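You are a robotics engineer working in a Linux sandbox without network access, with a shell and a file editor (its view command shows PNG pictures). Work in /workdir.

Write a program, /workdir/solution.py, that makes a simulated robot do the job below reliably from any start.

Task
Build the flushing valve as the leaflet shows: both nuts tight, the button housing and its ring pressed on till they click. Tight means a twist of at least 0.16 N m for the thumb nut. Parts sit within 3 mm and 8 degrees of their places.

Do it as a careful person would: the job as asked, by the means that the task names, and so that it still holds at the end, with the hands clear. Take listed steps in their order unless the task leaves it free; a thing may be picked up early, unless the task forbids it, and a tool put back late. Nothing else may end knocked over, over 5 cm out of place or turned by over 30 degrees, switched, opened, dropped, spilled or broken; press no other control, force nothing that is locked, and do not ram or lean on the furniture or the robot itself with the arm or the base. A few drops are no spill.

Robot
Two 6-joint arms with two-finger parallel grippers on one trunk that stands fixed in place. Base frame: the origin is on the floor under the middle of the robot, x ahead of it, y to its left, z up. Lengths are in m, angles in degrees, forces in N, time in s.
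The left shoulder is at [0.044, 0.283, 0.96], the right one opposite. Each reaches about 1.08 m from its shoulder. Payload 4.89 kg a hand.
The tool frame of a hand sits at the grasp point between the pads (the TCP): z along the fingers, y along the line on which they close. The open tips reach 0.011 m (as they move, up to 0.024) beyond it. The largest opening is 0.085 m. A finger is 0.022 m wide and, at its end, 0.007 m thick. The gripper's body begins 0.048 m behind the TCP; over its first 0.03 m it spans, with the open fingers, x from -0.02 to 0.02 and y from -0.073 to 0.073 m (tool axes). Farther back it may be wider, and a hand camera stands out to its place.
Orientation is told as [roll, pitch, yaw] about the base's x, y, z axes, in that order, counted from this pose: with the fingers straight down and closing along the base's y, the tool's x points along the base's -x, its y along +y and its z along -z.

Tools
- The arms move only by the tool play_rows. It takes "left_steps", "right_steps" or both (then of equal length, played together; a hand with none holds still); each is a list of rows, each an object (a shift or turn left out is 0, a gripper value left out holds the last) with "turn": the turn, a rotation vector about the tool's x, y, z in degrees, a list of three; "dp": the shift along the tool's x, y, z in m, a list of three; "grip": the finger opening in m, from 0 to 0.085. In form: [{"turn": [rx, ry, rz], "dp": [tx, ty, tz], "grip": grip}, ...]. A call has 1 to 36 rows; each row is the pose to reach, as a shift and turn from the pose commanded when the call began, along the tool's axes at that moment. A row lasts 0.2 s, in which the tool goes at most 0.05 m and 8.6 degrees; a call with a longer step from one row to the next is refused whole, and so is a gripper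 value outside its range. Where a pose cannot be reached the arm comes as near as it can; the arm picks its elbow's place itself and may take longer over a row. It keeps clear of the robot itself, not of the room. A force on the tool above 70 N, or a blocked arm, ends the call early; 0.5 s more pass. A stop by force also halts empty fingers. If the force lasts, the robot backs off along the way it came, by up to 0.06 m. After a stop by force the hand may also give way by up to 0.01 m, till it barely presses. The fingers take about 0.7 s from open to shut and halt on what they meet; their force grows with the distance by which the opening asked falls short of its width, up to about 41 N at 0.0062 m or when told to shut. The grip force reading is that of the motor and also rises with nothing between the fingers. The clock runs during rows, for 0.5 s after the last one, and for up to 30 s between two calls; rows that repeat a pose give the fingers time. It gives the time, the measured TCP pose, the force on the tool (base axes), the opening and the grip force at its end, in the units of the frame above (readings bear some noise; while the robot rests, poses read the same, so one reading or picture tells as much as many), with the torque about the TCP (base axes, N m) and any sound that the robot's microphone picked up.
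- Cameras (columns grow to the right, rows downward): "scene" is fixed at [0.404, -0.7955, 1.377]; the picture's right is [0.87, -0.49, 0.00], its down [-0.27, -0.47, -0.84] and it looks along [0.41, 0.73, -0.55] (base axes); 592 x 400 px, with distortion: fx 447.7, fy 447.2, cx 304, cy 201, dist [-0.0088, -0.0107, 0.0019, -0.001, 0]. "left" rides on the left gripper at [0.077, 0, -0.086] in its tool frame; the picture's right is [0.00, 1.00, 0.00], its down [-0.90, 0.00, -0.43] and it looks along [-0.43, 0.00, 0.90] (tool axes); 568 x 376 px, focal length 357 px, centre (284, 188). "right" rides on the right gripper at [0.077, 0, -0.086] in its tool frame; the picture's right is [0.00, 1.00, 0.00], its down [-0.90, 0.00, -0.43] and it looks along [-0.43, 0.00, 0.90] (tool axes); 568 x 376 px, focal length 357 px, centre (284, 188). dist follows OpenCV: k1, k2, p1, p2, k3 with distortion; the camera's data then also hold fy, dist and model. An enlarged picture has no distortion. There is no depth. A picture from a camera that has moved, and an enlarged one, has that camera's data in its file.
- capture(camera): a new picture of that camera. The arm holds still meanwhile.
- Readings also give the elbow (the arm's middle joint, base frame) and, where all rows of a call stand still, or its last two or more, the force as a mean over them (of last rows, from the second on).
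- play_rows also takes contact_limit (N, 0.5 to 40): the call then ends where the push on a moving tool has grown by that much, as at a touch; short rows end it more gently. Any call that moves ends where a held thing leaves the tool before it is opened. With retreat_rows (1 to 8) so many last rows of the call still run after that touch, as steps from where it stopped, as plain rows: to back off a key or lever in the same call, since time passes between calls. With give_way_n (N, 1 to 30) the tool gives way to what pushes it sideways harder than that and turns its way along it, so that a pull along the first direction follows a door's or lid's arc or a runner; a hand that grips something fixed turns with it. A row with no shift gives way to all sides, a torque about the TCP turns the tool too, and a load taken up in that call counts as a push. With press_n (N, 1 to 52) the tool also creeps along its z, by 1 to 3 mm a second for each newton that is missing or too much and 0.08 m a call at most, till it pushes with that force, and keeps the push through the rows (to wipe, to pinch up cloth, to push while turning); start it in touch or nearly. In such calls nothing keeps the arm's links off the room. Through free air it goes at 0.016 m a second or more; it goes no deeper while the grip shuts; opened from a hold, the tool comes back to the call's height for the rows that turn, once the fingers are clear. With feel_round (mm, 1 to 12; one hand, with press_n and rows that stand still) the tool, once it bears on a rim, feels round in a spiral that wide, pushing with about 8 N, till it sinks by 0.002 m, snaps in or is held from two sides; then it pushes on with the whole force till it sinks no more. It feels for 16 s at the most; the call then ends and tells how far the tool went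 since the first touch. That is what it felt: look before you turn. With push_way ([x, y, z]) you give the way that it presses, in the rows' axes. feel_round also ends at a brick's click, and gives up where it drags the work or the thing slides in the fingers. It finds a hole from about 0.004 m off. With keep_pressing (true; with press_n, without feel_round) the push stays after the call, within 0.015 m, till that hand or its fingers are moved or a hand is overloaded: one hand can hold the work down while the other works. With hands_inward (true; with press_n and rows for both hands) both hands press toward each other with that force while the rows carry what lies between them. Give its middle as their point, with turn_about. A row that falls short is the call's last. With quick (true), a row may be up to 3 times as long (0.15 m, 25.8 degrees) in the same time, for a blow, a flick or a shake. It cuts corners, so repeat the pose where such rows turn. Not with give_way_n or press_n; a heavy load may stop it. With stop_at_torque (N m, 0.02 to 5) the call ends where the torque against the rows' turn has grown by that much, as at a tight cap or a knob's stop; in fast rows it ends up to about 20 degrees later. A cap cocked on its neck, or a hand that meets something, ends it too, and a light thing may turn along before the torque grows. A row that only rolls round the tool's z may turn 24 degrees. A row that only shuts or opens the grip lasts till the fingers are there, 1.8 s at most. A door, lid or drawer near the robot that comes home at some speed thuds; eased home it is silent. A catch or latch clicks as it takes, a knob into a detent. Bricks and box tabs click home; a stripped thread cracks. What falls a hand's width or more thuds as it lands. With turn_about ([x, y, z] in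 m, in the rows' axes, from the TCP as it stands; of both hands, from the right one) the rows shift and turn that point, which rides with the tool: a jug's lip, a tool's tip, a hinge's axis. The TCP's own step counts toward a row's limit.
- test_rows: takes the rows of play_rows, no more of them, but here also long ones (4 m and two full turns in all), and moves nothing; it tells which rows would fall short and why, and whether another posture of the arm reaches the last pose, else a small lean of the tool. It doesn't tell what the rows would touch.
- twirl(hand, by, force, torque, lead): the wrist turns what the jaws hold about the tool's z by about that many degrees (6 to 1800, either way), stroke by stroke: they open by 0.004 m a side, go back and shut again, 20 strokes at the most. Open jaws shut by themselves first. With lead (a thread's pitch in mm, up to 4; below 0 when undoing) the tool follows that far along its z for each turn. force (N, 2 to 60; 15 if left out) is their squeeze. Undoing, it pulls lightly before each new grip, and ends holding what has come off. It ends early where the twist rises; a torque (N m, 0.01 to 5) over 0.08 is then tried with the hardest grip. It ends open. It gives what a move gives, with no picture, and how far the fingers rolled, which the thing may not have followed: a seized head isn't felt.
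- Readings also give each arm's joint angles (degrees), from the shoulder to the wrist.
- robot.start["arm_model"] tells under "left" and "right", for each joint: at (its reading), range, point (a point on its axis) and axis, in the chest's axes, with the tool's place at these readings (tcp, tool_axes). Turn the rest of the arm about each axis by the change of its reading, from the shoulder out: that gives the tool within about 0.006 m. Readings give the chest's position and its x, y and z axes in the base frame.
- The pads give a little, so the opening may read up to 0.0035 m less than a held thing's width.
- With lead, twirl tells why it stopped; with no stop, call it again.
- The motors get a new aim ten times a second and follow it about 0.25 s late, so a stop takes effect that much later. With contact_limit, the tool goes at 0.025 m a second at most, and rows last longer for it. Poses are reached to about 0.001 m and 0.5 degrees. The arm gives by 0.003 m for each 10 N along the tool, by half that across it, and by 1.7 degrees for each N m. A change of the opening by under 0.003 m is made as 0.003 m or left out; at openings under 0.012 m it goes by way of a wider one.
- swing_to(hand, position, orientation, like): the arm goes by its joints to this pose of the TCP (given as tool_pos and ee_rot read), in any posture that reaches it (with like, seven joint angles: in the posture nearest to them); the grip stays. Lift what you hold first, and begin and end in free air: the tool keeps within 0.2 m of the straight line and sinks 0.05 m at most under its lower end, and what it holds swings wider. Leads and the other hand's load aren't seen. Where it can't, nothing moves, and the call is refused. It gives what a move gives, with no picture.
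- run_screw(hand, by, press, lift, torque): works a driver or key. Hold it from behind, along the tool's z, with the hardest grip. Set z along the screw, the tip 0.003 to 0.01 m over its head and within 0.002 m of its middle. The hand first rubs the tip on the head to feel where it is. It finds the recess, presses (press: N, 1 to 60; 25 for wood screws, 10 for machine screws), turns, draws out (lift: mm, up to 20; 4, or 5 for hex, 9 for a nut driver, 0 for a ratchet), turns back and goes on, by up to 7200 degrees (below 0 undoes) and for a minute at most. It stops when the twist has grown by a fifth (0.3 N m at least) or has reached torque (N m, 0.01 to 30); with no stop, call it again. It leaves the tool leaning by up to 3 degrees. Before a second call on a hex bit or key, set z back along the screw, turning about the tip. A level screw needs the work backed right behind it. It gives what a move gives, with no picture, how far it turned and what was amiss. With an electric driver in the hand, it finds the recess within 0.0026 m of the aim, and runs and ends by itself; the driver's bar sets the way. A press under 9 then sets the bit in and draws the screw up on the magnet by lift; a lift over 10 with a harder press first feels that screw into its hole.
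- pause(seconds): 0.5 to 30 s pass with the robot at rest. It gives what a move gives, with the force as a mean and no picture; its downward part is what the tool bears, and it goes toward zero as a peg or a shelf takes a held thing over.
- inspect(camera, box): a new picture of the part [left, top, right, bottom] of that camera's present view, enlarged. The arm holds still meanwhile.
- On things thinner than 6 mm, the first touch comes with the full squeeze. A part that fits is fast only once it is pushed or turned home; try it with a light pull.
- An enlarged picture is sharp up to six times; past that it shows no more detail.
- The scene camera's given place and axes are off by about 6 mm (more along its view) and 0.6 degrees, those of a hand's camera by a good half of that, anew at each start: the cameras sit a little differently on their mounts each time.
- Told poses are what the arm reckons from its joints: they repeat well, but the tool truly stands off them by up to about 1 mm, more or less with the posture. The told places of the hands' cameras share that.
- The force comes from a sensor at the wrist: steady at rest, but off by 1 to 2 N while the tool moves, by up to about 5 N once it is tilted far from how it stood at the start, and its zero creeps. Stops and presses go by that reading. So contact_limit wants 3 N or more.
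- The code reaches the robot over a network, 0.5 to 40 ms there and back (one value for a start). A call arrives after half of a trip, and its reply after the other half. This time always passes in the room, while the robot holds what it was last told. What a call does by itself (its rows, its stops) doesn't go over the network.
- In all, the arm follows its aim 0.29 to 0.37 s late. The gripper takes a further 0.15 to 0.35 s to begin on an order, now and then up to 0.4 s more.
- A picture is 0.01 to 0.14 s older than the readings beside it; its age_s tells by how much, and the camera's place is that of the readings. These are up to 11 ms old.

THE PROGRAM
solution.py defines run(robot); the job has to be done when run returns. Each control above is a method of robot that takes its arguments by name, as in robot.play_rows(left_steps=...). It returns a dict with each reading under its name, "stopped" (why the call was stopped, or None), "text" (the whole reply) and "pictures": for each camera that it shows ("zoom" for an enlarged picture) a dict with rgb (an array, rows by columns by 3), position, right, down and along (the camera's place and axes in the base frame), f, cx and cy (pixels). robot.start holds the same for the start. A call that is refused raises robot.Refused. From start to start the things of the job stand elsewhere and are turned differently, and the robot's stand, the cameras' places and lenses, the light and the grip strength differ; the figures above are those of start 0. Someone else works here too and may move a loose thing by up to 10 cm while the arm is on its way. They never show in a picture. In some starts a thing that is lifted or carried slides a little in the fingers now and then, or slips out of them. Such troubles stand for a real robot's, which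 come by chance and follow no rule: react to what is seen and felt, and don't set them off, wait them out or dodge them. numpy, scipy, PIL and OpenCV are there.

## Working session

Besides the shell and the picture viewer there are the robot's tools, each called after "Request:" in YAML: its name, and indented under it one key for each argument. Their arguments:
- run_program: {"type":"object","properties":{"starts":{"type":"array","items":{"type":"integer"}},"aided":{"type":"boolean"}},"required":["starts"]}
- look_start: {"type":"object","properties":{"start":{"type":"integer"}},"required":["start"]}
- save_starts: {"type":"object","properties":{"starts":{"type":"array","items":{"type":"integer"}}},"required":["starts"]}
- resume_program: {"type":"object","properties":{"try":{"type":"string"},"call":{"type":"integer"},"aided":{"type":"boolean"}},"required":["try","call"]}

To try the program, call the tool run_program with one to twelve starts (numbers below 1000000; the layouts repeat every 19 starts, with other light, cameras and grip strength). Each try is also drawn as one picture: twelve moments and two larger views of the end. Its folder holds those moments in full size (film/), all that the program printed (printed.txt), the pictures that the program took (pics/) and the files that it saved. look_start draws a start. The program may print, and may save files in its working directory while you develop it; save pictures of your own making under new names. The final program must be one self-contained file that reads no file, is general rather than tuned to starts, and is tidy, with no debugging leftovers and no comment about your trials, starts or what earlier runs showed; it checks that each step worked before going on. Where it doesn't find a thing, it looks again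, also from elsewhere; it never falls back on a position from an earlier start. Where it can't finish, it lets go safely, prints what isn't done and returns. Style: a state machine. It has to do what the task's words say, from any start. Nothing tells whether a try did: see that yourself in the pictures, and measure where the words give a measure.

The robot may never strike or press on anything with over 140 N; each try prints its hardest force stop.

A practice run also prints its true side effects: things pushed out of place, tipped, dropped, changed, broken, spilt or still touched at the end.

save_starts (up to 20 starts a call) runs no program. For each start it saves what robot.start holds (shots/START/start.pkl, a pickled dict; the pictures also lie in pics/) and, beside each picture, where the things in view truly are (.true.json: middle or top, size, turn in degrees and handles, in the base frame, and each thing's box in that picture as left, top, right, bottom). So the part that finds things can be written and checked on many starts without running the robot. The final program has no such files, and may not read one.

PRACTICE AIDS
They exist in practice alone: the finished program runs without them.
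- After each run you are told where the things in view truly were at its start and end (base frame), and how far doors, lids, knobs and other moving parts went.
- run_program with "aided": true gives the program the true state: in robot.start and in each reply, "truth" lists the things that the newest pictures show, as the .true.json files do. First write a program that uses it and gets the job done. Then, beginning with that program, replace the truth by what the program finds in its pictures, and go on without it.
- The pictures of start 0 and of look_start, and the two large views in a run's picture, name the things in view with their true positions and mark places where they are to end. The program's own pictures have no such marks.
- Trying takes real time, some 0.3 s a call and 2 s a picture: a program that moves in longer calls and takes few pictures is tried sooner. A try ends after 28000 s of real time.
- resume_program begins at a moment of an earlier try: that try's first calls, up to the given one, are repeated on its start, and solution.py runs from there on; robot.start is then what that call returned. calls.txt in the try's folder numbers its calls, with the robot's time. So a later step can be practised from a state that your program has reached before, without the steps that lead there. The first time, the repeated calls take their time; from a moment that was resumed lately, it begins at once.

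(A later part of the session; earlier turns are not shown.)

View /tmp/m1.png

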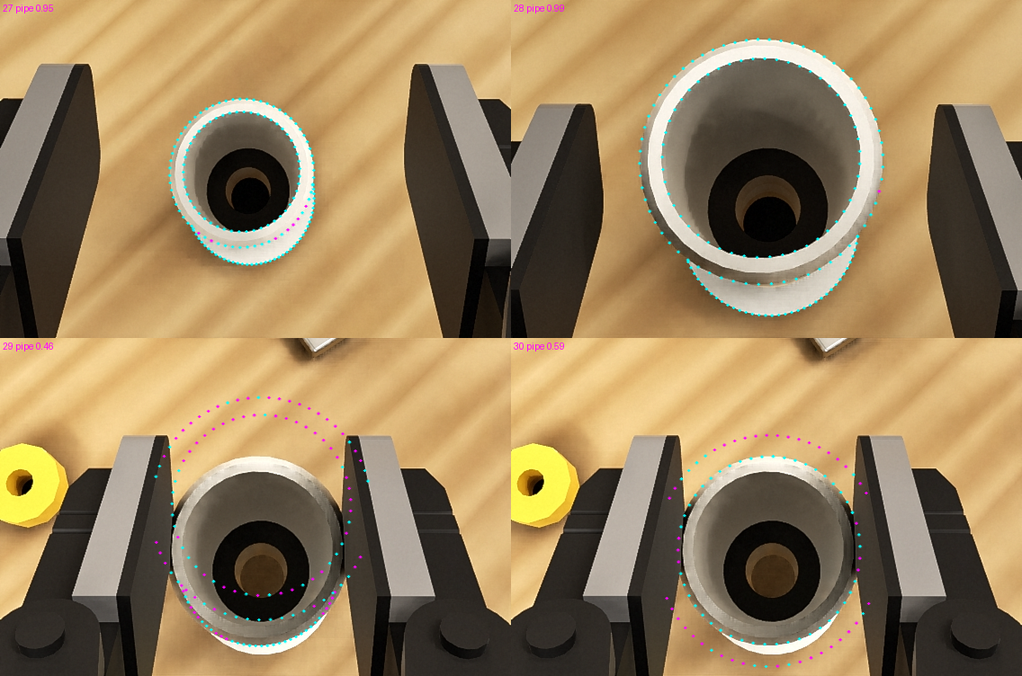

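```bash
cd /workdir && wc -l src/*.py dev/* && cat src/a_base.py src/b_shapes.py
```

```text
    91 src/a_base.py
   191 src/b_shapes.py
   171 src/c_fit.py
    81 src/d_hand.py
   181 src/e_arm.py
   144 src/f_survey.py
   278 src/g_plan.py
   434 src/h_job.py
    16 dev/aided.py
     3 dev/build.sh
    13 dev/core0.py
    32 dev/dims.py
     2 dev/dry.sh
    24 dev/e1.py
    30 dev/e2.py
    16 dev/e3.py
    32 dev/e4.py
    13 dev/e5.py
    22 dev/e6.py
    15 dev/e7.py
     4 dev/ed.py
    83 dev/hooks.py
    76 dev/lib0.py
     3 dev/log.sh
    15 dev/m1.py
    41 dev/m2.py
    14 dev/m3.py
    33 dev/m4.py
    41 dev/meas.py
    16 dev/mont.py
    13 dev/resume.py
     3 dev/run.sh
     8 dev/s0.py
    37 dev/s2.py
    12 dev/show.py
     3 dev/show.sh
    16 dev/t1.py
    29 dev/t2.py
     7 dev/t3.py
    18 dev/t4.py
    44 dev/t5.py
    28 dev/t6.py
    15 dev/t7.py
    19 dev/truth.py
    10 dev/viz.py
  2377 total
"""Builds the flushing valve of the leaflet with two arms.

A state machine surveys the table, calibrates the hand cameras, draws the base
within reach and then fits the parts one by one. Every part is found and
measured by matching a model of its edges to the hand cameras' pictures: on
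the table, in the fingers, and again in its place on the valve.
"""
from collections import Counter
from dataclasses import dataclass
from enum import Enum, IntEnum, auto
from itertools import islice, product

import cv2
import numpy as np
from scipy import ndimage
from scipy.optimize import least_squares
from scipy.spatial.transform import Rotation

MM = 1e-3
TABLE_Z = 0.74
EX, EY, EZ = np.eye(3)


# ---------------------------------------------------------------- poses (4 x 4 matrices)

def pose(position=(0, 0, 0), axes=None):
    matrix = np.eye(4)
    matrix[:3, 3] = position
    if axes is not None:
        matrix[:3, :3] = axes
    return matrix


def turn(axis, degrees):
    return Rotation.from_rotvec(np.asarray(axis, float) * degrees, degrees=True).as_matrix()


def turn_vector(axes):
    return Rotation.from_matrix(axes).as_rotvec(degrees=True)


def inverse(matrix):
    return pose(-matrix[:3, :3].T @ matrix[:3, 3], matrix[:3, :3].T)


def apply(matrix, points):
    return points @ matrix[:3, :3].T + matrix[:3, 3]


def shifted(matrix, offset):
    return pose(matrix[:3, 3] + offset, matrix[:3, :3])


def turned_about(matrix, point, axes):
    return pose(point + axes @ (matrix[:3, 3] - point), axes @ matrix[:3, :3])


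def level(matrix, height=None):
    """The upright pose with the same place and yaw, or that place at another height."""
    x, y, z = matrix[:3, 3]
    return pose((x, y, z if height is None else height), turn(EZ, heading(matrix[:3, 0])))


def norm(vectors):
    return np.linalg.norm(vectors, axis=-1)


def unit(vectors):
    return vectors / np.maximum(norm(vectors), 1e-12)[..., None]


def heading(vector):
    return np.degrees(np.arctan2(vector[1], vector[0]))


def direction(degrees):
    return np.array([np.cos(np.radians(degrees)), np.sin(np.radians(degrees)), 0])


def angle_between(a, b):
    return np.degrees(np.arctan2(norm(np.cross(a, b)), a @ b))


def wrapped(degrees, period=360):
    return (degrees + period / 2) % period - period / 2


def swing(a, b):
    """The smallest turn that takes direction a to direction b."""
    return turn(unit(np.cross(a, b)), angle_between(a, b))


# ---------------------------------------------------------------- models of the parts

@dataclass
class Solid:
    """An upright tube cut by planes (normal . point <= offset); lengths in m."""
    at: np.ndarray
    inner: float
    outer: float
    low: float
    high: float
    planes: list
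    outline: np.ndarray

    def hides(self, points, eye, slack=0.2 * MM):
        """Which of the points the solid hides from the eye."""
        rays = eye - points
        first, last = np.zeros(len(points)), np.ones(len(points))
        for normal, offset in [(EZ, self.high), (-EZ, -self.low)] + self.planes:
            rate = rays @ normal
            rate = np.where(np.abs(rate) < 1e-9, 1e-9, rate)
            crossing = (offset - slack - points @ normal) / rate
            first = np.where(rate < 0, np.maximum(first, crossing), first)
            last = np.where(rate > 0, np.minimum(last, crossing), last)
        start, run = points[:, :2] - self.at, rays[:, :2]
        closest = -(start * run).sum(1) / np.maximum((run * run).sum(1), 1e-12)

        def radius(share):
            return norm(start + run * share[:, None])

        return ((first < last) & (radius(np.clip(closest, first, last)) < self.outer - slack)
                & (np.maximum(radius(first), radius(last)) > self.inner + slack))


class Shape:
    """Sharp edges and solids of a part. Built in mm, z up, the origin under its middle."""
    SPACING = 1.5

    def __init__(self):
        self.points, self.tangents = np.zeros((0, 3)), np.zeros((0, 3))
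        self.walls, self.solids = [], []

    def _add(self, points, tangents):
        self.points = np.vstack([self.points, points * MM])
        self.tangents = np.vstack([self.tangents, tangents])
        return self

    def circles(self, *rims, at=(0, 0), arc=(0, 360)):
        for radius, z in rims:
            count = max(16, int(np.radians(arc[1] - arc[0]) * radius / self.SPACING))
            a = np.radians(np.interp(np.arange(count) + 0.5, (0, count), arc))
            self._add(np.stack([at[0] + radius * np.cos(a), at[1] + radius * np.sin(a), z + 0 * a], 1),
                      np.stack([-np.sin(a), np.cos(a), 0 * a], 1))
        return self

    def lines(self, *corners):
        for a, b in zip(np.array(corners, float), np.array(corners[1:], float)):
            count = max(2, int(norm(b - a) / self.SPACING))
            share = (np.arange(count)[:, None] + 0.5) / count
            self._add(a + (b - a) * share, np.tile(unit(b - a), (count, 1)))
        return self

    def tube(self, inner, outer, low, high, at=(0, 0), planes=(), round_wall=True):
        at, planes = np.array(at) * MM, [(normal, offset * MM) for normal, offset in planes]
        a = np.linspace(0, 2 * np.pi, 24, endpoint=False)
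        outline = np.stack([at[0] + outer * MM * np.cos(a), at[1] + outer * MM * np.sin(a), 0 * a], 1)
        for normal, offset in planes:
            outline -= np.maximum(outline @ normal - offset, 0)[:, None] * normal
        outline = np.vstack([outline + EZ * low * MM, outline + EZ * high * MM])
        solid = Solid(at, inner * MM if inner else -1.0, outer * MM, low * MM, high * MM, planes, outline)
        self.solids.append(solid)
        if round_wall and high - low > 3:
            self.walls.append(solid)
        return self

    def box(self, xs, ys, zs, hole=0):
        planes = [(-EX, -xs[0]), (EX, xs[1]), (-EY, -ys[0]), (EY, ys[1])]
        return self.tube(hole, 2 * np.hypot(max(np.abs(xs)), max(np.abs(ys))), *zs, planes=planes, round_wall=False)

    def slab(self, half_x, half_y, height, hole=0):
        corners = [(half_x, half_y), (-half_x, half_y), (-half_x, -half_y), (half_x, -half_y)]
        for z in (0, height):
            self.lines(*[(x, y, z) for x, y in corners + corners[:1]])
        for x, y in corners:
            self.lines((x, y, 0), (x, y, height))
        return self.box((-half_x, half_x), (-half_y, half_y), (0, height), hole)

    def squashed(self, axis, share):
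        """The shape as it looks when squeezed to this share of its width along the axis."""
        shape, squeeze = Shape(), np.eye(3) - (1 - share) * np.outer(axis, axis)
        shape.points, shape.tangents, shape.solids = self.points @ squeeze, unit(self.tangents @ squeeze), self.solids
        return shape

    @property
    def outline(self):
        return np.vstack([solid.outline for solid in self.solids])

    def edges_from(self, eye):
        """Points and tangents of the sharp edges, and of the round walls' flanks as the eye sees them."""
        points, tangents = [self.points], [self.tangents]
        for wall in self.walls:
            to_eye = eye[:2] - wall.at
            if norm(to_eye) < 1.3 * wall.outer:
                continue
            z = np.arange(wall.low + MM, wall.high - 0.5 * MM, self.SPACING * MM)
            for side in (1, -1):
                angle = heading(to_eye) + side * np.degrees(np.arccos(wall.outer / norm(to_eye)))
                foot = np.append(wall.at, 0) + wall.outer * direction(angle)
                if all(foot @ normal <= offset for normal, offset in wall.planes):
                    points.append(foot + z[:, None] * EZ)
                    tangents.append(np.tile(EZ, (len(z), 1)))
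        return np.vstack(points), np.vstack(tangents)


POST_X = 45 * MM
PIN_TOP, POST_TOP, STUD_TOP = 82 * MM, 135 * MM, 159 * MM


def base_shape():
    pin, post, stud = PIN_TOP / MM, POST_TOP / MM, STUD_TOP / MM
    shape = Shape().slab(68, 58, 6)
    shape.circles((55, 6), (55, 18), (30, 18), (30, 28.4), (6, pin - 2), (4, pin))
    shape.tube(0, 55, 6, 18).tube(0, 30, 18, 28.4).tube(0, 6, 28.4, pin - 2).tube(0, 4, pin - 2.5, pin)
    for at in ((POST_X / MM, 0), (-POST_X / MM, 0)):
        shape.circles((7, post), (4, stud - 2), (3, stud), at=at)
        shape.tube(0, 7, 18, post, at).tube(0, 4, post, stud - 2, at).tube(0, 3, stud - 2.5, stud, at)
    return shape


def float_shape(radius, height):
    shape = Shape().circles((15.6, height - 1.2), (16.8, height), (radius - 1.5, height), (radius, height - 1.5),
                            (15.6, 1.2), (16.8, 0), (radius - 1.5, 0), (radius, 1.5))
    return shape.tube(15.6, radius, 1.5, height - 1.5).tube(16.8, radius - 1.5, 0, height, round_wall=False)


def button_shape(flat, side, dot_x, dot_radius):
    """A piece of a 40 mm cylinder on the given side (+1 or -1) of its flat face at x = flat."""
    radius, height, middle = 19.9, 23.8, 0 if side > 0 else 180
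    half_arc, half_chord = np.degrees(np.arccos(side * flat / radius)), np.sqrt(radius ** 2 - flat ** 2)
    shape = Shape().circles((radius, 0), (radius, height), arc=(middle - half_arc, middle + half_arc))
    shape.circles((dot_radius, height + 0.6), at=(dot_x, 0))
    shape.lines(*[(flat, y * half_chord, z * height) for y, z in ((1, 0), (1, 1), (-1, 1), (-1, 0), (1, 0))])
    return shape.tube(0, radius, 0, height, planes=[(-side * EX, -side * flat)])


SHAPES = {
    "base": base_shape(),
    "seal": Shape().circles((28, 0), (28, 4), (13, 4), (13, 14), (6.5, 14), (8, 0))
                   .tube(6.5, 28, 0, 4).tube(6.5, 13, 4, 14),
    "pipe": Shape().circles((21.1, 0), (21.1, 11.5), (15.1, 111.5), (12.1, 113), (8, 0))
                   .tube(6.5, 21.1, 0, 11.5).tube(12.1, 15.1, 11.5, 111.5).tube(12.1, 13.5, 111, 113),
    "large float": float_shape(27, 34),
    "small float": float_shape(23, 20),
    "bridge": Shape().slab(58, 24, 10, hole=16).circles((16, 0), (16, 10))
                     .circles((4.7, 10), at=(45, 0)).circles((4.7, 10), at=(-45, 0)),
    "nut": Shape().circles((8, 0), (12.3, 4.8), (12.3, 17), (4.2, 17), (4.2, 0))
                  .tube(4.2, 8, 0, 4.8).tube(4.2, 12.3, 4.8, 17),
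    "housing": Shape().circles((21, 0), (16.3, 0), (24.5, 20), (24.5, 35.2), (21.4, 36), (20.6, 35.2), (20.6, 26))
                      .tube(15.1, 21, 0, 20).tube(0, 24.5, 20, 26).tube(20.6, 24.5, 26, 35.2)
                      .tube(21.4, 23.7, 34.7, 36),
    "small button": button_shape(4.5, 1, 12.2, 3),
    "large button": button_shape(3.5, -1, -8.3, 6),
    "ring": Shape().circles((28, 0), (25.6, 0), (28, 12), (25, 15), (21, 15), (21, 11))
                   .tube(24.7, 28, 0, 12).tube(21, 25, 11, 15, round_wall=False),
}


def rod_shape(radius, tip_radius, top, length):
    top /= MM
    shape = Shape().circles((radius, top - 2), (tip_radius, top))
    return shape.tube(0, radius, top - length, top - 2).tube(0, tip_radius, top - 2.5, top)


RODS = {"pin": rod_shape(6, 4, PIN_TOP, 25), "stud": rod_shape(4, 3, STUD_TOP, 13)}


@dataclass(eq=False)
class Body:
    """A shape at a pose."""
    shape: Shape
    pose: np.ndarray

    @property
    def outline(self):
        return apply(self.pose, self.shape.outline)

    def hides(self, points, eye):
        to_own = inverse(self.pose)
        points, eye = apply(to_own, points), apply(to_own, eye)
        return np.any([solid.hides(points, eye) for solid in self.shape.solids], axis=0)
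```

```bash
cd /workdir && cat src/c_fit.py src/d_hand.py
```

```text
# ---------------------------------------------------------------- matching models to pictures

class Shot:
    """A picture, the pose of its camera (axes: right, down, along) and the bodies that may hide things in it."""

    def __init__(self, picture, camera, blockers=()):
        self.rgb, self.f = picture["rgb"], picture["f"]
        self.centre = np.array([picture["cx"], picture["cy"]]) - 0.5
        self.size = np.array(self.rgb.shape[1::-1])
        self.camera, self.eye, self.blockers = camera, camera[:3, 3], list(blockers)
        self.tone = cv2.GaussianBlur(np.sqrt(self.rgb.astype(np.float32) * 255), (0, 0), 1.0)
        self._slopes = {}

    def project(self, points):
        own = (points - self.eye) @ self.camera[:3, :3]
        return self.f * own[..., :2] / np.maximum(own[..., 2:], 1e-3) + self.centre

    def on_plane(self, pixels, height):
        """Where the rays through the pixels meet the level plane at this height."""
        flat = (np.asarray(pixels, float) - self.centre) / self.f
        rays = np.concatenate([flat, np.ones_like(flat[..., :1])], -1) @ self.camera[:3, :3].T
        return self.eye + rays * (height - self.eye[2]) / np.minimum(rays[..., 2:], -1e-3)

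    def scale(self, points):
        """Pixels per metre at the points."""
        return self.f / np.maximum((points - self.eye) @ self.camera[:3, 2], 1e-3)

    def shows(self, pixels, border=0):
        return np.all((pixels >= border) & (pixels <= self.size - 1 - border), axis=-1)

    def visible_edges(self, body, others=()):
        """The body's unhidden edge points, with their pixels and their normals in the picture."""
        points, tangents = body.shape.edges_from(apply(inverse(body.pose), self.eye))
        points, tangents = apply(body.pose, points), tangents @ body.pose[:3, :3].T
        keep = self.shows(self.project(points), 4)
        for blocker in [body, *others, *self.blockers]:
            if keep.any():
                keep[keep] = ~blocker.hides(points[keep], self.eye)
        points, tangents = points[keep], tangents[keep]
        pixels = self.project(points)
        along = self.project(points + tangents * MM) - pixels
        keep = norm(along) > 0.25 * MM * self.scale(points)
        return points[keep], pixels[keep], unit(along[keep])[:, ::-1] * [1, -1]

    def edges_near(self, pixels, normals, reach):
        """Offset along each normal to the best edge within reach (pixels), and its strength."""
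        steps = np.arange(-np.ceil(reach) - 1, np.ceil(reach) + 1.01, 0.5)
        profile = 0
        for aside in (-1.5, 0, 1.5):
            spots = (pixels + aside * normals[:, ::-1] * [1, -1])[:, None] + normals[:, None] * steps[:, None]
            spots = spots.astype(np.float32)
            profile = profile + cv2.remap(self.tone, spots[..., 0], spots[..., 1], cv2.INTER_LINEAR,
                                          borderMode=cv2.BORDER_REPLICATE) / 3
        slope, steps = norm(profile[:, 2:] - profile[:, :-2]), steps[1:-1]
        left, middle, right = slope[:, :-2], slope[:, 1:-1], slope[:, 2:]
        worth = np.sqrt(middle) * np.exp(-(steps[1:-1] / reach) ** 2) * ((middle >= left) & (middle > right))
        best = np.arange(len(pixels)), worth.argmax(1)
        left, middle, right = left[best], middle[best], right[best]
        between = np.clip(0.5 * (left - right) / np.minimum(left - 2 * middle + right, -1e-6), -0.5, 0.5)
        return steps[1:-1][best[1]] + 0.5 * between, middle * (worth[best] > 0)

    def slopes(self, shrink):
        """How clearly an edge of each of 12 directions runs through each pixel of the shrunk picture."""
        if shrink not in self._slopes:
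            small = cv2.resize(self.tone, None, fx=1 / shrink, fy=1 / shrink, interpolation=cv2.INTER_AREA)
            dx, dy = cv2.Sobel(small, cv2.CV_32F, 1, 0) / 8, cv2.Sobel(small, cv2.CV_32F, 0, 1) / 8
            across = np.array([norm(dx * np.cos(a) + dy * np.sin(a)) for a in np.arange(12) * np.pi / 12])
            clear = np.maximum(across - 1.5 * np.roll(across, 6, axis=0), 0)
            self._slopes[shrink] = (clear / (clear + 6)).astype(np.float32)
        return self._slopes[shrink]


@dataclass
class Match:
    """A fitted pose, the share of the model's visible edges that the picture confirms, and the line of sight."""
    pose: np.ndarray
    support: float = 0.0
    sight: np.ndarray = None

    def standing_at(self, height):
        """The upright pose at a known height on the line of sight; a picture tells distance poorly."""
        return level(shifted(self.pose, self.sight * (height - self.pose[2, 3]) / self.sight[2]))


EDGE_STRENGTH, FEWEST_EDGES = 2.0, 20


def refine(shot, body, spread, others=(), frame=np.eye(3)):
    """Fits the body's edges to those of the picture.

    spread: how far it may shift (mm) along and turn (degrees) about the axes of the frame."""
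    stiffness = 1 / np.concatenate([np.array(spread[:3]) * MM, np.radians(spread[3:])]) ** 2
    current, moved = body.pose, np.zeros(6)
    for reach in np.array([1.2, 0.7, 0.4, 0.3]) * MM:
        pivot = apply(current, body.shape.outline.mean(0))
        points, pixels, normals = shot.visible_edges(Body(body.shape, current), others)
        if len(points) < FEWEST_EDGES:
            return Match(body.pose)
        scale = shot.scale(points)
        offsets, strengths = shot.edges_near(pixels, normals, max(2.0, reach * np.median(scale)))
        depthward = -((pixels - shot.centre) * normals).sum(1) / shot.f
        sideways = np.column_stack([normals, depthward]) @ shot.camera[:3, :3].T
        slopes = np.hstack([sideways @ frame, np.cross(points - pivot, sideways) @ frame])
        misses, weights, step = offsets / scale, np.clip(strengths / EDGE_STRENGTH - 0.7, 0, 1), np.zeros(6)
        for _ in range(6):
            trust = weights / (1 + ((misses - slopes @ step) / (0.4 * reach)) ** 2) / (0.6 * MM) ** 2
            step = np.linalg.solve(slopes.T * trust @ slopes + np.diag(stiffness),
                                   slopes.T @ (trust * misses) - stiffness * moved)
        moved += step
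        current = shifted(turned_about(current, pivot, Rotation.from_rotvec(frame @ step[3:]).as_matrix()),
                          frame @ step[:3])
    confirmed = (strengths > EDGE_STRENGTH) & (np.abs(offsets) < np.maximum(1.0, reach * scale))
    return Match(current, confirmed.mean(), unit(np.average(points, 0, weights + 1e-6) - shot.eye))


def slide_search(shot, body, window, others=(), normal=EZ):
    """Slides the body's edges over the picture, up to window (m) each way.

    Gives the best few (score, pose), each shifted within the plane with this normal."""
    points, pixels, normals = shot.visible_edges(body, others)
    if len(points) < FEWEST_EDGES:
        return []
    middle = points.mean(0)
    shrink = max(1, int(round(shot.scale(middle) * MM / 2.2)))
    slopes = shot.slopes(shrink)
    half = int(np.ceil(window * shot.scale(middle) / shrink))
    pick = np.linspace(0, len(points) - 1, min(len(points), 260)).astype(int)
    cells = np.rint((pixels[pick] + 0.5) / shrink - 0.5).astype(int)
    bins = np.rint(np.arctan2(normals[pick, 1], normals[pick, 0]) / np.pi * 12).astype(int) % 12
    scores = np.zeros((2 * half + 1, 2 * half + 1), np.float32)
    height, width = slopes.shape[1:]
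    for (u, v), way in zip(cells - half, bins):
        left, top = max(u, 0), max(v, 0)
        patch = slopes[way, top:min(v + 2 * half + 1, height), left:min(u + 2 * half + 1, width)]
        scores[top - v:top - v + patch.shape[0], left - u:left - u + patch.shape[1]] += patch
    peaks = np.argwhere(scores == ndimage.maximum_filter(scores, 5))
    found = []
    for v, u in sorted(peaks, key=lambda peak: -scores[tuple(peak)])[:2]:
        flat = (shot.project(middle) + (np.array([u, v]) - half) * shrink - shot.centre) / shot.f
        ray = shot.camera[:3, :3] @ np.append(flat, 1)
        spot = shot.eye + ray * ((middle - shot.eye) @ normal) / (ray @ normal)
        found.append((scores[v, u] / len(pick), shifted(body.pose, spot - middle)))
    return found


def match(shot, shape, guesses, window, spread, others=(), frame=np.eye(3), normal=EZ, tries=3):
    """The best fit of the shape near any of the guessed poses."""
    starts = [found for guess in guesses
              for found in slide_search(shot, Body(shape, guess), window, others, normal)]
    starts.sort(key=lambda found: -found[0])
    fits = [refine(shot, Body(shape, start), spread, others, frame) for _, start in starts[:tries]]
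    return max(fits, key=lambda fit: fit.support, default=Match(guesses[0]))


def solve_mount(views, mount, target):
    """The camera's pose on the tool that best explains the views of one target, the target's pose,
    and the largest miss of a view (m). A view is the tool's pose and the target's pose in the camera's frame."""
    points = np.array(list(product((-0.05, 0.05), (-0.05, 0.05), (0.0, 0.02))) + [(-POST_X, 0, 0.15), (POST_X, 0, 0.15)])

    def changed(start, change):
        return start @ pose(change[:3] * MM, turn(change[3:], 1))

    def misses(change):
        seen = [apply(in_camera, points) for _, in_camera in views]
        expected = [apply(inverse(tool @ changed(mount, change[:6])) @ changed(target, change[6:]), points) for tool, _ in views]
        return np.array([a[:, :2] - b[:, :2] * a[:, 2:] / b[:, 2:] for a, b in zip(seen, expected)])

    usual = np.array([3, 3, 3, 0.5, 0.5, 0.5, 20, 20, 2, 0.1, 0.1, 5])
    change = least_squares(lambda x: np.append(misses(x) / (0.5 * MM), x / usual), np.zeros(12), loss="soft_l1").x
    return changed(mount, change[:6]), changed(target, change[6:]), np.sqrt((misses(change) ** 2).mean((1, 2))).max()

# ---------------------------------------------------------------- the hand and the room it needs

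DOWN = np.diag([-1.0, 1.0, -1.0])
OPEN = 0.085
CAMERA_MOUNT = pose((0.077, 0, -0.086), turn(EY, -25.5) @ turn(EZ, 90))


def finger_tip(gap):
    """How far the finger tips reach beyond the TCP; they swing forward as they close."""
    return np.sqrt(0.0575 ** 2 - (gap / 2 - 0.0054) ** 2) - 0.0329


def tool_axes(yaw, lean=(0, 0, 0)):
    """The fingers down, turned by yaw, and then leant by the given turn (degrees, about a level axis)."""
    return turn(lean, 1) @ turn(EZ, yaw) @ DOWN


def yaw_and_lean(axes):
    lean = swing(-EZ, axes[:, 2])
    return heading(lean.T @ axes @ -EX), turn_vector(lean)


def finger_boxes(gap):
    """Both fingers as boxes in the tool's frame: (low, high) for x, y and z."""
    half, tip = gap / 2, finger_tip(gap)
    boxes = np.array([[(-0.011, 0.011), (half, half + 0.0075), (tip - 0.038, tip)],
                      [(-0.0075, 0.0075), (half + 0.007, half + 0.0145), (tip - 0.040, tip - 0.002)],
                      [(-0.018, 0.018), (half - 0.002, half + 0.031), (tip - 0.075, tip - 0.038)]])
    mirrored = boxes.copy()
    mirrored[:, 1] = -boxes[:, 1, ::-1]
    return np.vstack([boxes, mirrored])


PALM_BOXES = np.array([[(-0.020, 0.020), (-0.068, 0.068), (-0.112, -0.048)],
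                       [(-0.038, 0.038), (-0.038, 0.038), (-0.200, -0.112)],
                       [(0.060, 0.100), (-0.020, 0.020), (-0.125, -0.080)],
                       [(0.038, 0.075), (-0.010, 0.010), (-0.145, -0.110)],
                       [(-0.058, -0.030), (-0.018, 0.018), (-0.140, -0.098)]])


def finger_shape(gap):
    shape = Shape()
    for box in finger_boxes(gap):
        shape.box(*(box + [-0.0007, 0.0007]) / MM)
    return shape


def box_corners(boxes):
    return boxes[:, [0, 1, 2], list(product((0, 1), repeat=3))].reshape(-1, 3)


def box_distance(points, boxes):
    """The least distance from the points to the boxes; below zero inside."""
    if not len(points):
        return np.inf
    outside = np.abs(points[:, None] - boxes.mean(2)) - (boxes[:, :, 1] - boxes[:, :, 0]) / 2
    return (norm(np.maximum(outside, 0)) + np.minimum(outside.max(2), 0)).min()


def segment_distance(points, a, b):
    share = np.clip((points - a) @ (b - a) / ((b - a) @ (b - a)), 0, 1)
    return norm(points - a - share[:, None] * (b - a)).min(initial=np.inf)


def surface_points(shape, spacing=0.005):
    """Points all over the outside of a shape."""
    points = []
    for solid in shape.solids:
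        rim = solid.outline[:len(solid.outline) // 2]
        rim = np.vstack([np.linspace(a, b, 1 + int(norm(b - a) / spacing), endpoint=False)
                         for a, b in zip(rim, np.roll(rim, -1, 0))])
        middle, height = rim.mean(0), solid.high - solid.low
        points += [rim + z * EZ for z in np.linspace(0, height, 2 + int(height / spacing))]
        points += [middle + (rim - middle) * share + height * EZ for share in (0.33, 0.67)]
    points = np.vstack(points)
    return points[np.unique(np.rint(points / (0.7 * spacing)), axis=0, return_index=True)[1]]


SURFACES = {kind: surface_points(shape) for kind, shape in SHAPES.items()}
```

```bash
cd /workdir && cat src/e_arm.py
```

```text
# ---------------------------------------------------------------- the arms

class Setback(Exception):
    """A step did not work; the state machine looks again and tries anew."""


class Link:
    """The robot and its newest readings."""

    def __init__(self, robot):
        self.robot, self.readings = robot, dict(robot.start)

    def call(self, control, **arguments):
        try:
            reply = getattr(self.robot, control)(**arguments)
        except self.robot.Refused as refusal:
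            raise Setback(f"{control} was refused: {refusal}") from refusal
        self.readings.update(reply)
        return reply


@dataclass
class Posture:
    """What an arm has to do to reach a tool pose."""
    stretch: float
    heading: float
    roll: float
    bones: list


class Arm:
    UPPER_ARM, FOREARM, WRIST_OFFSET, WRIST, HAND = 0.425, 0.392, 0.134, 0.100, 0.242
    MAX_STRETCH, MAX_ROLL = 0.808, 168
    ROW_SHIFT, ROW_TURN, ROWS = 0.042, 7.5, 20

    def __init__(self, link, side):
        self.link, self.side = link, side
        self.sign = 1 if side == "left" else -1
        self.shoulder = np.add(link.readings["chest position"], link.readings["arm_model"][side]["point"][0])
        self.wide = link.readings["pictures"][side]
        self.mount = CAMERA_MOUNT
        self.table_z = TABLE_Z
        self.calibrated_from = np.inf
        self.rest = pose(self.shoulder + [0.38, 0.08 * self.sign, 0.12], DOWN)

    def _read(self, name):
        return np.array(self.link.readings[f"{self.side}_{name}"], float)

    @property
    def tool(self):
        return pose(self._read("tool_pos"), Rotation.from_euler("xyz", self._read("ee_rot"), degrees=True).as_matrix() @ DOWN)

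    @property
    def gap(self):
        return float(self._read("finger_gap"))

    @property
    def force(self):
        return self._read("contact_force")

    def distance_to(self, point):
        return norm((point - self.shoulder)[:2])

    def posture(self, tool):
        wrist = tool[:3, 3] - self.HAND * tool[:3, 2]
        offset = np.degrees(np.arcsin(min(1, self.WRIST_OFFSET / self.distance_to(wrist))))
        arm_heading = heading(wrist - self.shoulder) + self.sign * offset
        ahead, inward = direction(arm_heading), direction(arm_heading - 90 * self.sign)
        link = unit(np.cross(tool[:3, 2], np.cross(EZ, ahead)))
        knuckle = wrist - self.WRIST * link
        forearm_end = knuckle - self.WRIST_OFFSET * inward
        stretch = norm(forearm_end - self.shoulder)
        along = (forearm_end - self.shoulder) / stretch
        out = min(self.UPPER_ARM, (stretch ** 2 + self.UPPER_ARM ** 2 - self.FOREARM ** 2) / (2 * stretch))
        elbow = self.shoulder + along * out + np.cross(along, np.cross(EZ, ahead)) * np.sqrt(self.UPPER_ARM ** 2 - out ** 2)
        roll = np.degrees(np.arctan2(np.cross(link, tool[:3, 0]) @ tool[:3, 2], -link @ tool[:3, 0]))
        bones = [(tool[:3, 3] - 0.19 * tool[:3, 2], wrist), (wrist, knuckle), (knuckle, forearm_end), (forearm_end, elbow)]
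        return Posture(stretch, arm_heading, roll, bones)

    def reaches(self, tool, spare=0.0):
        posture = self.posture(tool)
        return (0.25 < posture.stretch < self.MAX_STRETCH - spare and abs(posture.roll) < self.MAX_ROLL
                and abs(tool[:3, 2] @ direction(posture.heading + 90)) < 0.88)

    def drawn_in(self, tool):
        """The pose, drawn toward the shoulder as far as it takes to reach it."""
        inward = -direction(heading(tool[:3, 3] - self.shoulder))
        while self.posture(tool).stretch > self.MAX_STRETCH - 0.004 and self.distance_to(tool[:3, 3]) > 0.4:
            tool = shifted(tool, 0.005 * inward)
        return tool

    def column(self, tool, rise):
        """Poses from this one upward, drawn in where the arm would not reach them."""
        return [self.drawn_in(shifted(tool, z * EZ)) for z in np.linspace(0, rise, 2 + int(rise / 0.04))]

    def clearance(self, tool, gap, obstacles):
        """The least distance from the hand and the forearm to the obstacles and the table, up to 0.03 m."""
        boxes = np.vstack([finger_boxes(gap), PALM_BOXES])
        corners, bones = box_corners(boxes), self.posture(tool).bones
        near = apply(inverse(tool), obstacles)
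        near = near[np.all((near > corners.min(0) - 0.03) & (near < corners.max(0) + 0.03), axis=1)]
        tall = obstacles[obstacles[:, 2] > np.min(bones, axis=(0, 1))[2] - 0.09]
        return min(0.03, box_distance(near, boxes),
                   apply(tool, box_corners(PALM_BOXES))[:, 2].min() - self.table_z,
                   np.min(bones, axis=(0, 1))[2] - 0.06 - self.table_z,
                   *(segment_distance(tall, a, b) - 0.06 for a, b in bones))

    def line(self, start, end, shift=ROW_SHIFT, twist=ROW_TURN):
        """Poses along the straight way from start to end; the wrist rolls the way round that it can."""
        (yaw, lean), (end_yaw, end_lean) = yaw_and_lean(start[:3, :3]), yaw_and_lean(end[:3, :3])
        before, after = self.posture(start), self.posture(end)
        about = after.heading - before.heading + after.roll - before.roll
        spin = about + wrapped(end_yaw - yaw - about)
        way = end[:3, 3] - start[:3, 3]
        count = int(max(norm(way) / shift, (abs(spin) + norm(end_lean - lean)) / twist)) + 1
        return [pose(start[:3, 3] + way * share, tool_axes(yaw + spin * share, lean + (end_lean - lean) * share))
                for share in np.arange(1, count + 1) / count]

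    def play(self, rows, **options):
        return self.link.call("play_rows", **{f"{self.side}_steps": rows}, **options)

    def move(self, *goals, shift=ROW_SHIFT, gap=None, **options):
        """Goes straight from goal to goal; tells whether it got to the last without being stopped."""
        steps = [step for start, end in zip((self.tool, *goals), goals) for step in self.line(start, end, shift)]
        for first in range(0, len(steps), self.ROWS):
            back = inverse(self.tool)
            rows = [{"dp": (back @ step)[:3, 3].tolist(), "turn": turn_vector((back @ step)[:3, :3]).tolist()}
                    for step in steps[first:first + self.ROWS]]
            if gap is not None:
                rows = [dict(row, grip=float(gap)) for row in rows]
            if self.play(rows, **options)["stopped"]:
                return False
        return True

    def go(self, *goals, **options):
        """A move that nothing should stop."""
        if not self.move(*goals, **options):
            raise Setback(f"the {self.side} arm was stopped: {self.link.readings['stopped']}")

    def pause(self, seconds=0.5):
        self.link.call("pause", seconds=seconds)

    def settle_at(self, goal, tolerance=0.25 * MM):
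        """Goes to a goal close by and takes out what the arm falls short."""
        for _ in range(3):
            arrived = self.move(goal, shift=0.02)
            if not arrived or norm((self.tool - goal)[:3, 3]) < tolerance:
                break
        return arrived

    def grip(self, gap):
        self.play([{"grip": float(np.clip(gap, 0, OPEN))}])

    def push(self, force):
        """Presses along the fingers; tells whether something clicked."""
        heard = str(self.play([{}] * 12, press_n=force).get("heard"))
        return "snap" in heard or "click" in heard

    def _shot(self, picture, held):
        tool = self.tool
        blockers = [Body(finger_shape(self.gap), tool)] + list(held)
        return Shot(picture, tool @ self.mount, blockers)

    def capture(self, held=()):
        return self._shot(self.link.call("capture", camera=self.side)["pictures"][self.side], held)

    def zoom(self, points, border, held=()):
        """An enlarged picture of the part of the view that shows the points and a border (m) round them."""
        wide = self.wide
        size = np.array(wide["rgb"].shape[1::-1])
        own = apply(inverse(self.tool @ self.mount), points)
        depth = np.maximum(own[:, 2:], 0.02)
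        pixels = wide["f"] * own[:, :2] / depth + [wide["cx"], wide["cy"]]
        low = np.clip((pixels - wide["f"] * border / depth).min(0), 0, size)
        high = np.clip((pixels + wide["f"] * border / depth).max(0), 0, size)
        half = size / 2 * np.clip(((high - low) / size).max(), 0.17, 1)
        middle = np.clip((low + high) / 2, half, size - half)
        box = [int(round(edge)) for edge in (*(middle - half), *(middle + half))]
        return self._shot(self.link.call("inspect", camera=self.side, box=box)["pictures"]["zoom"], held)
```

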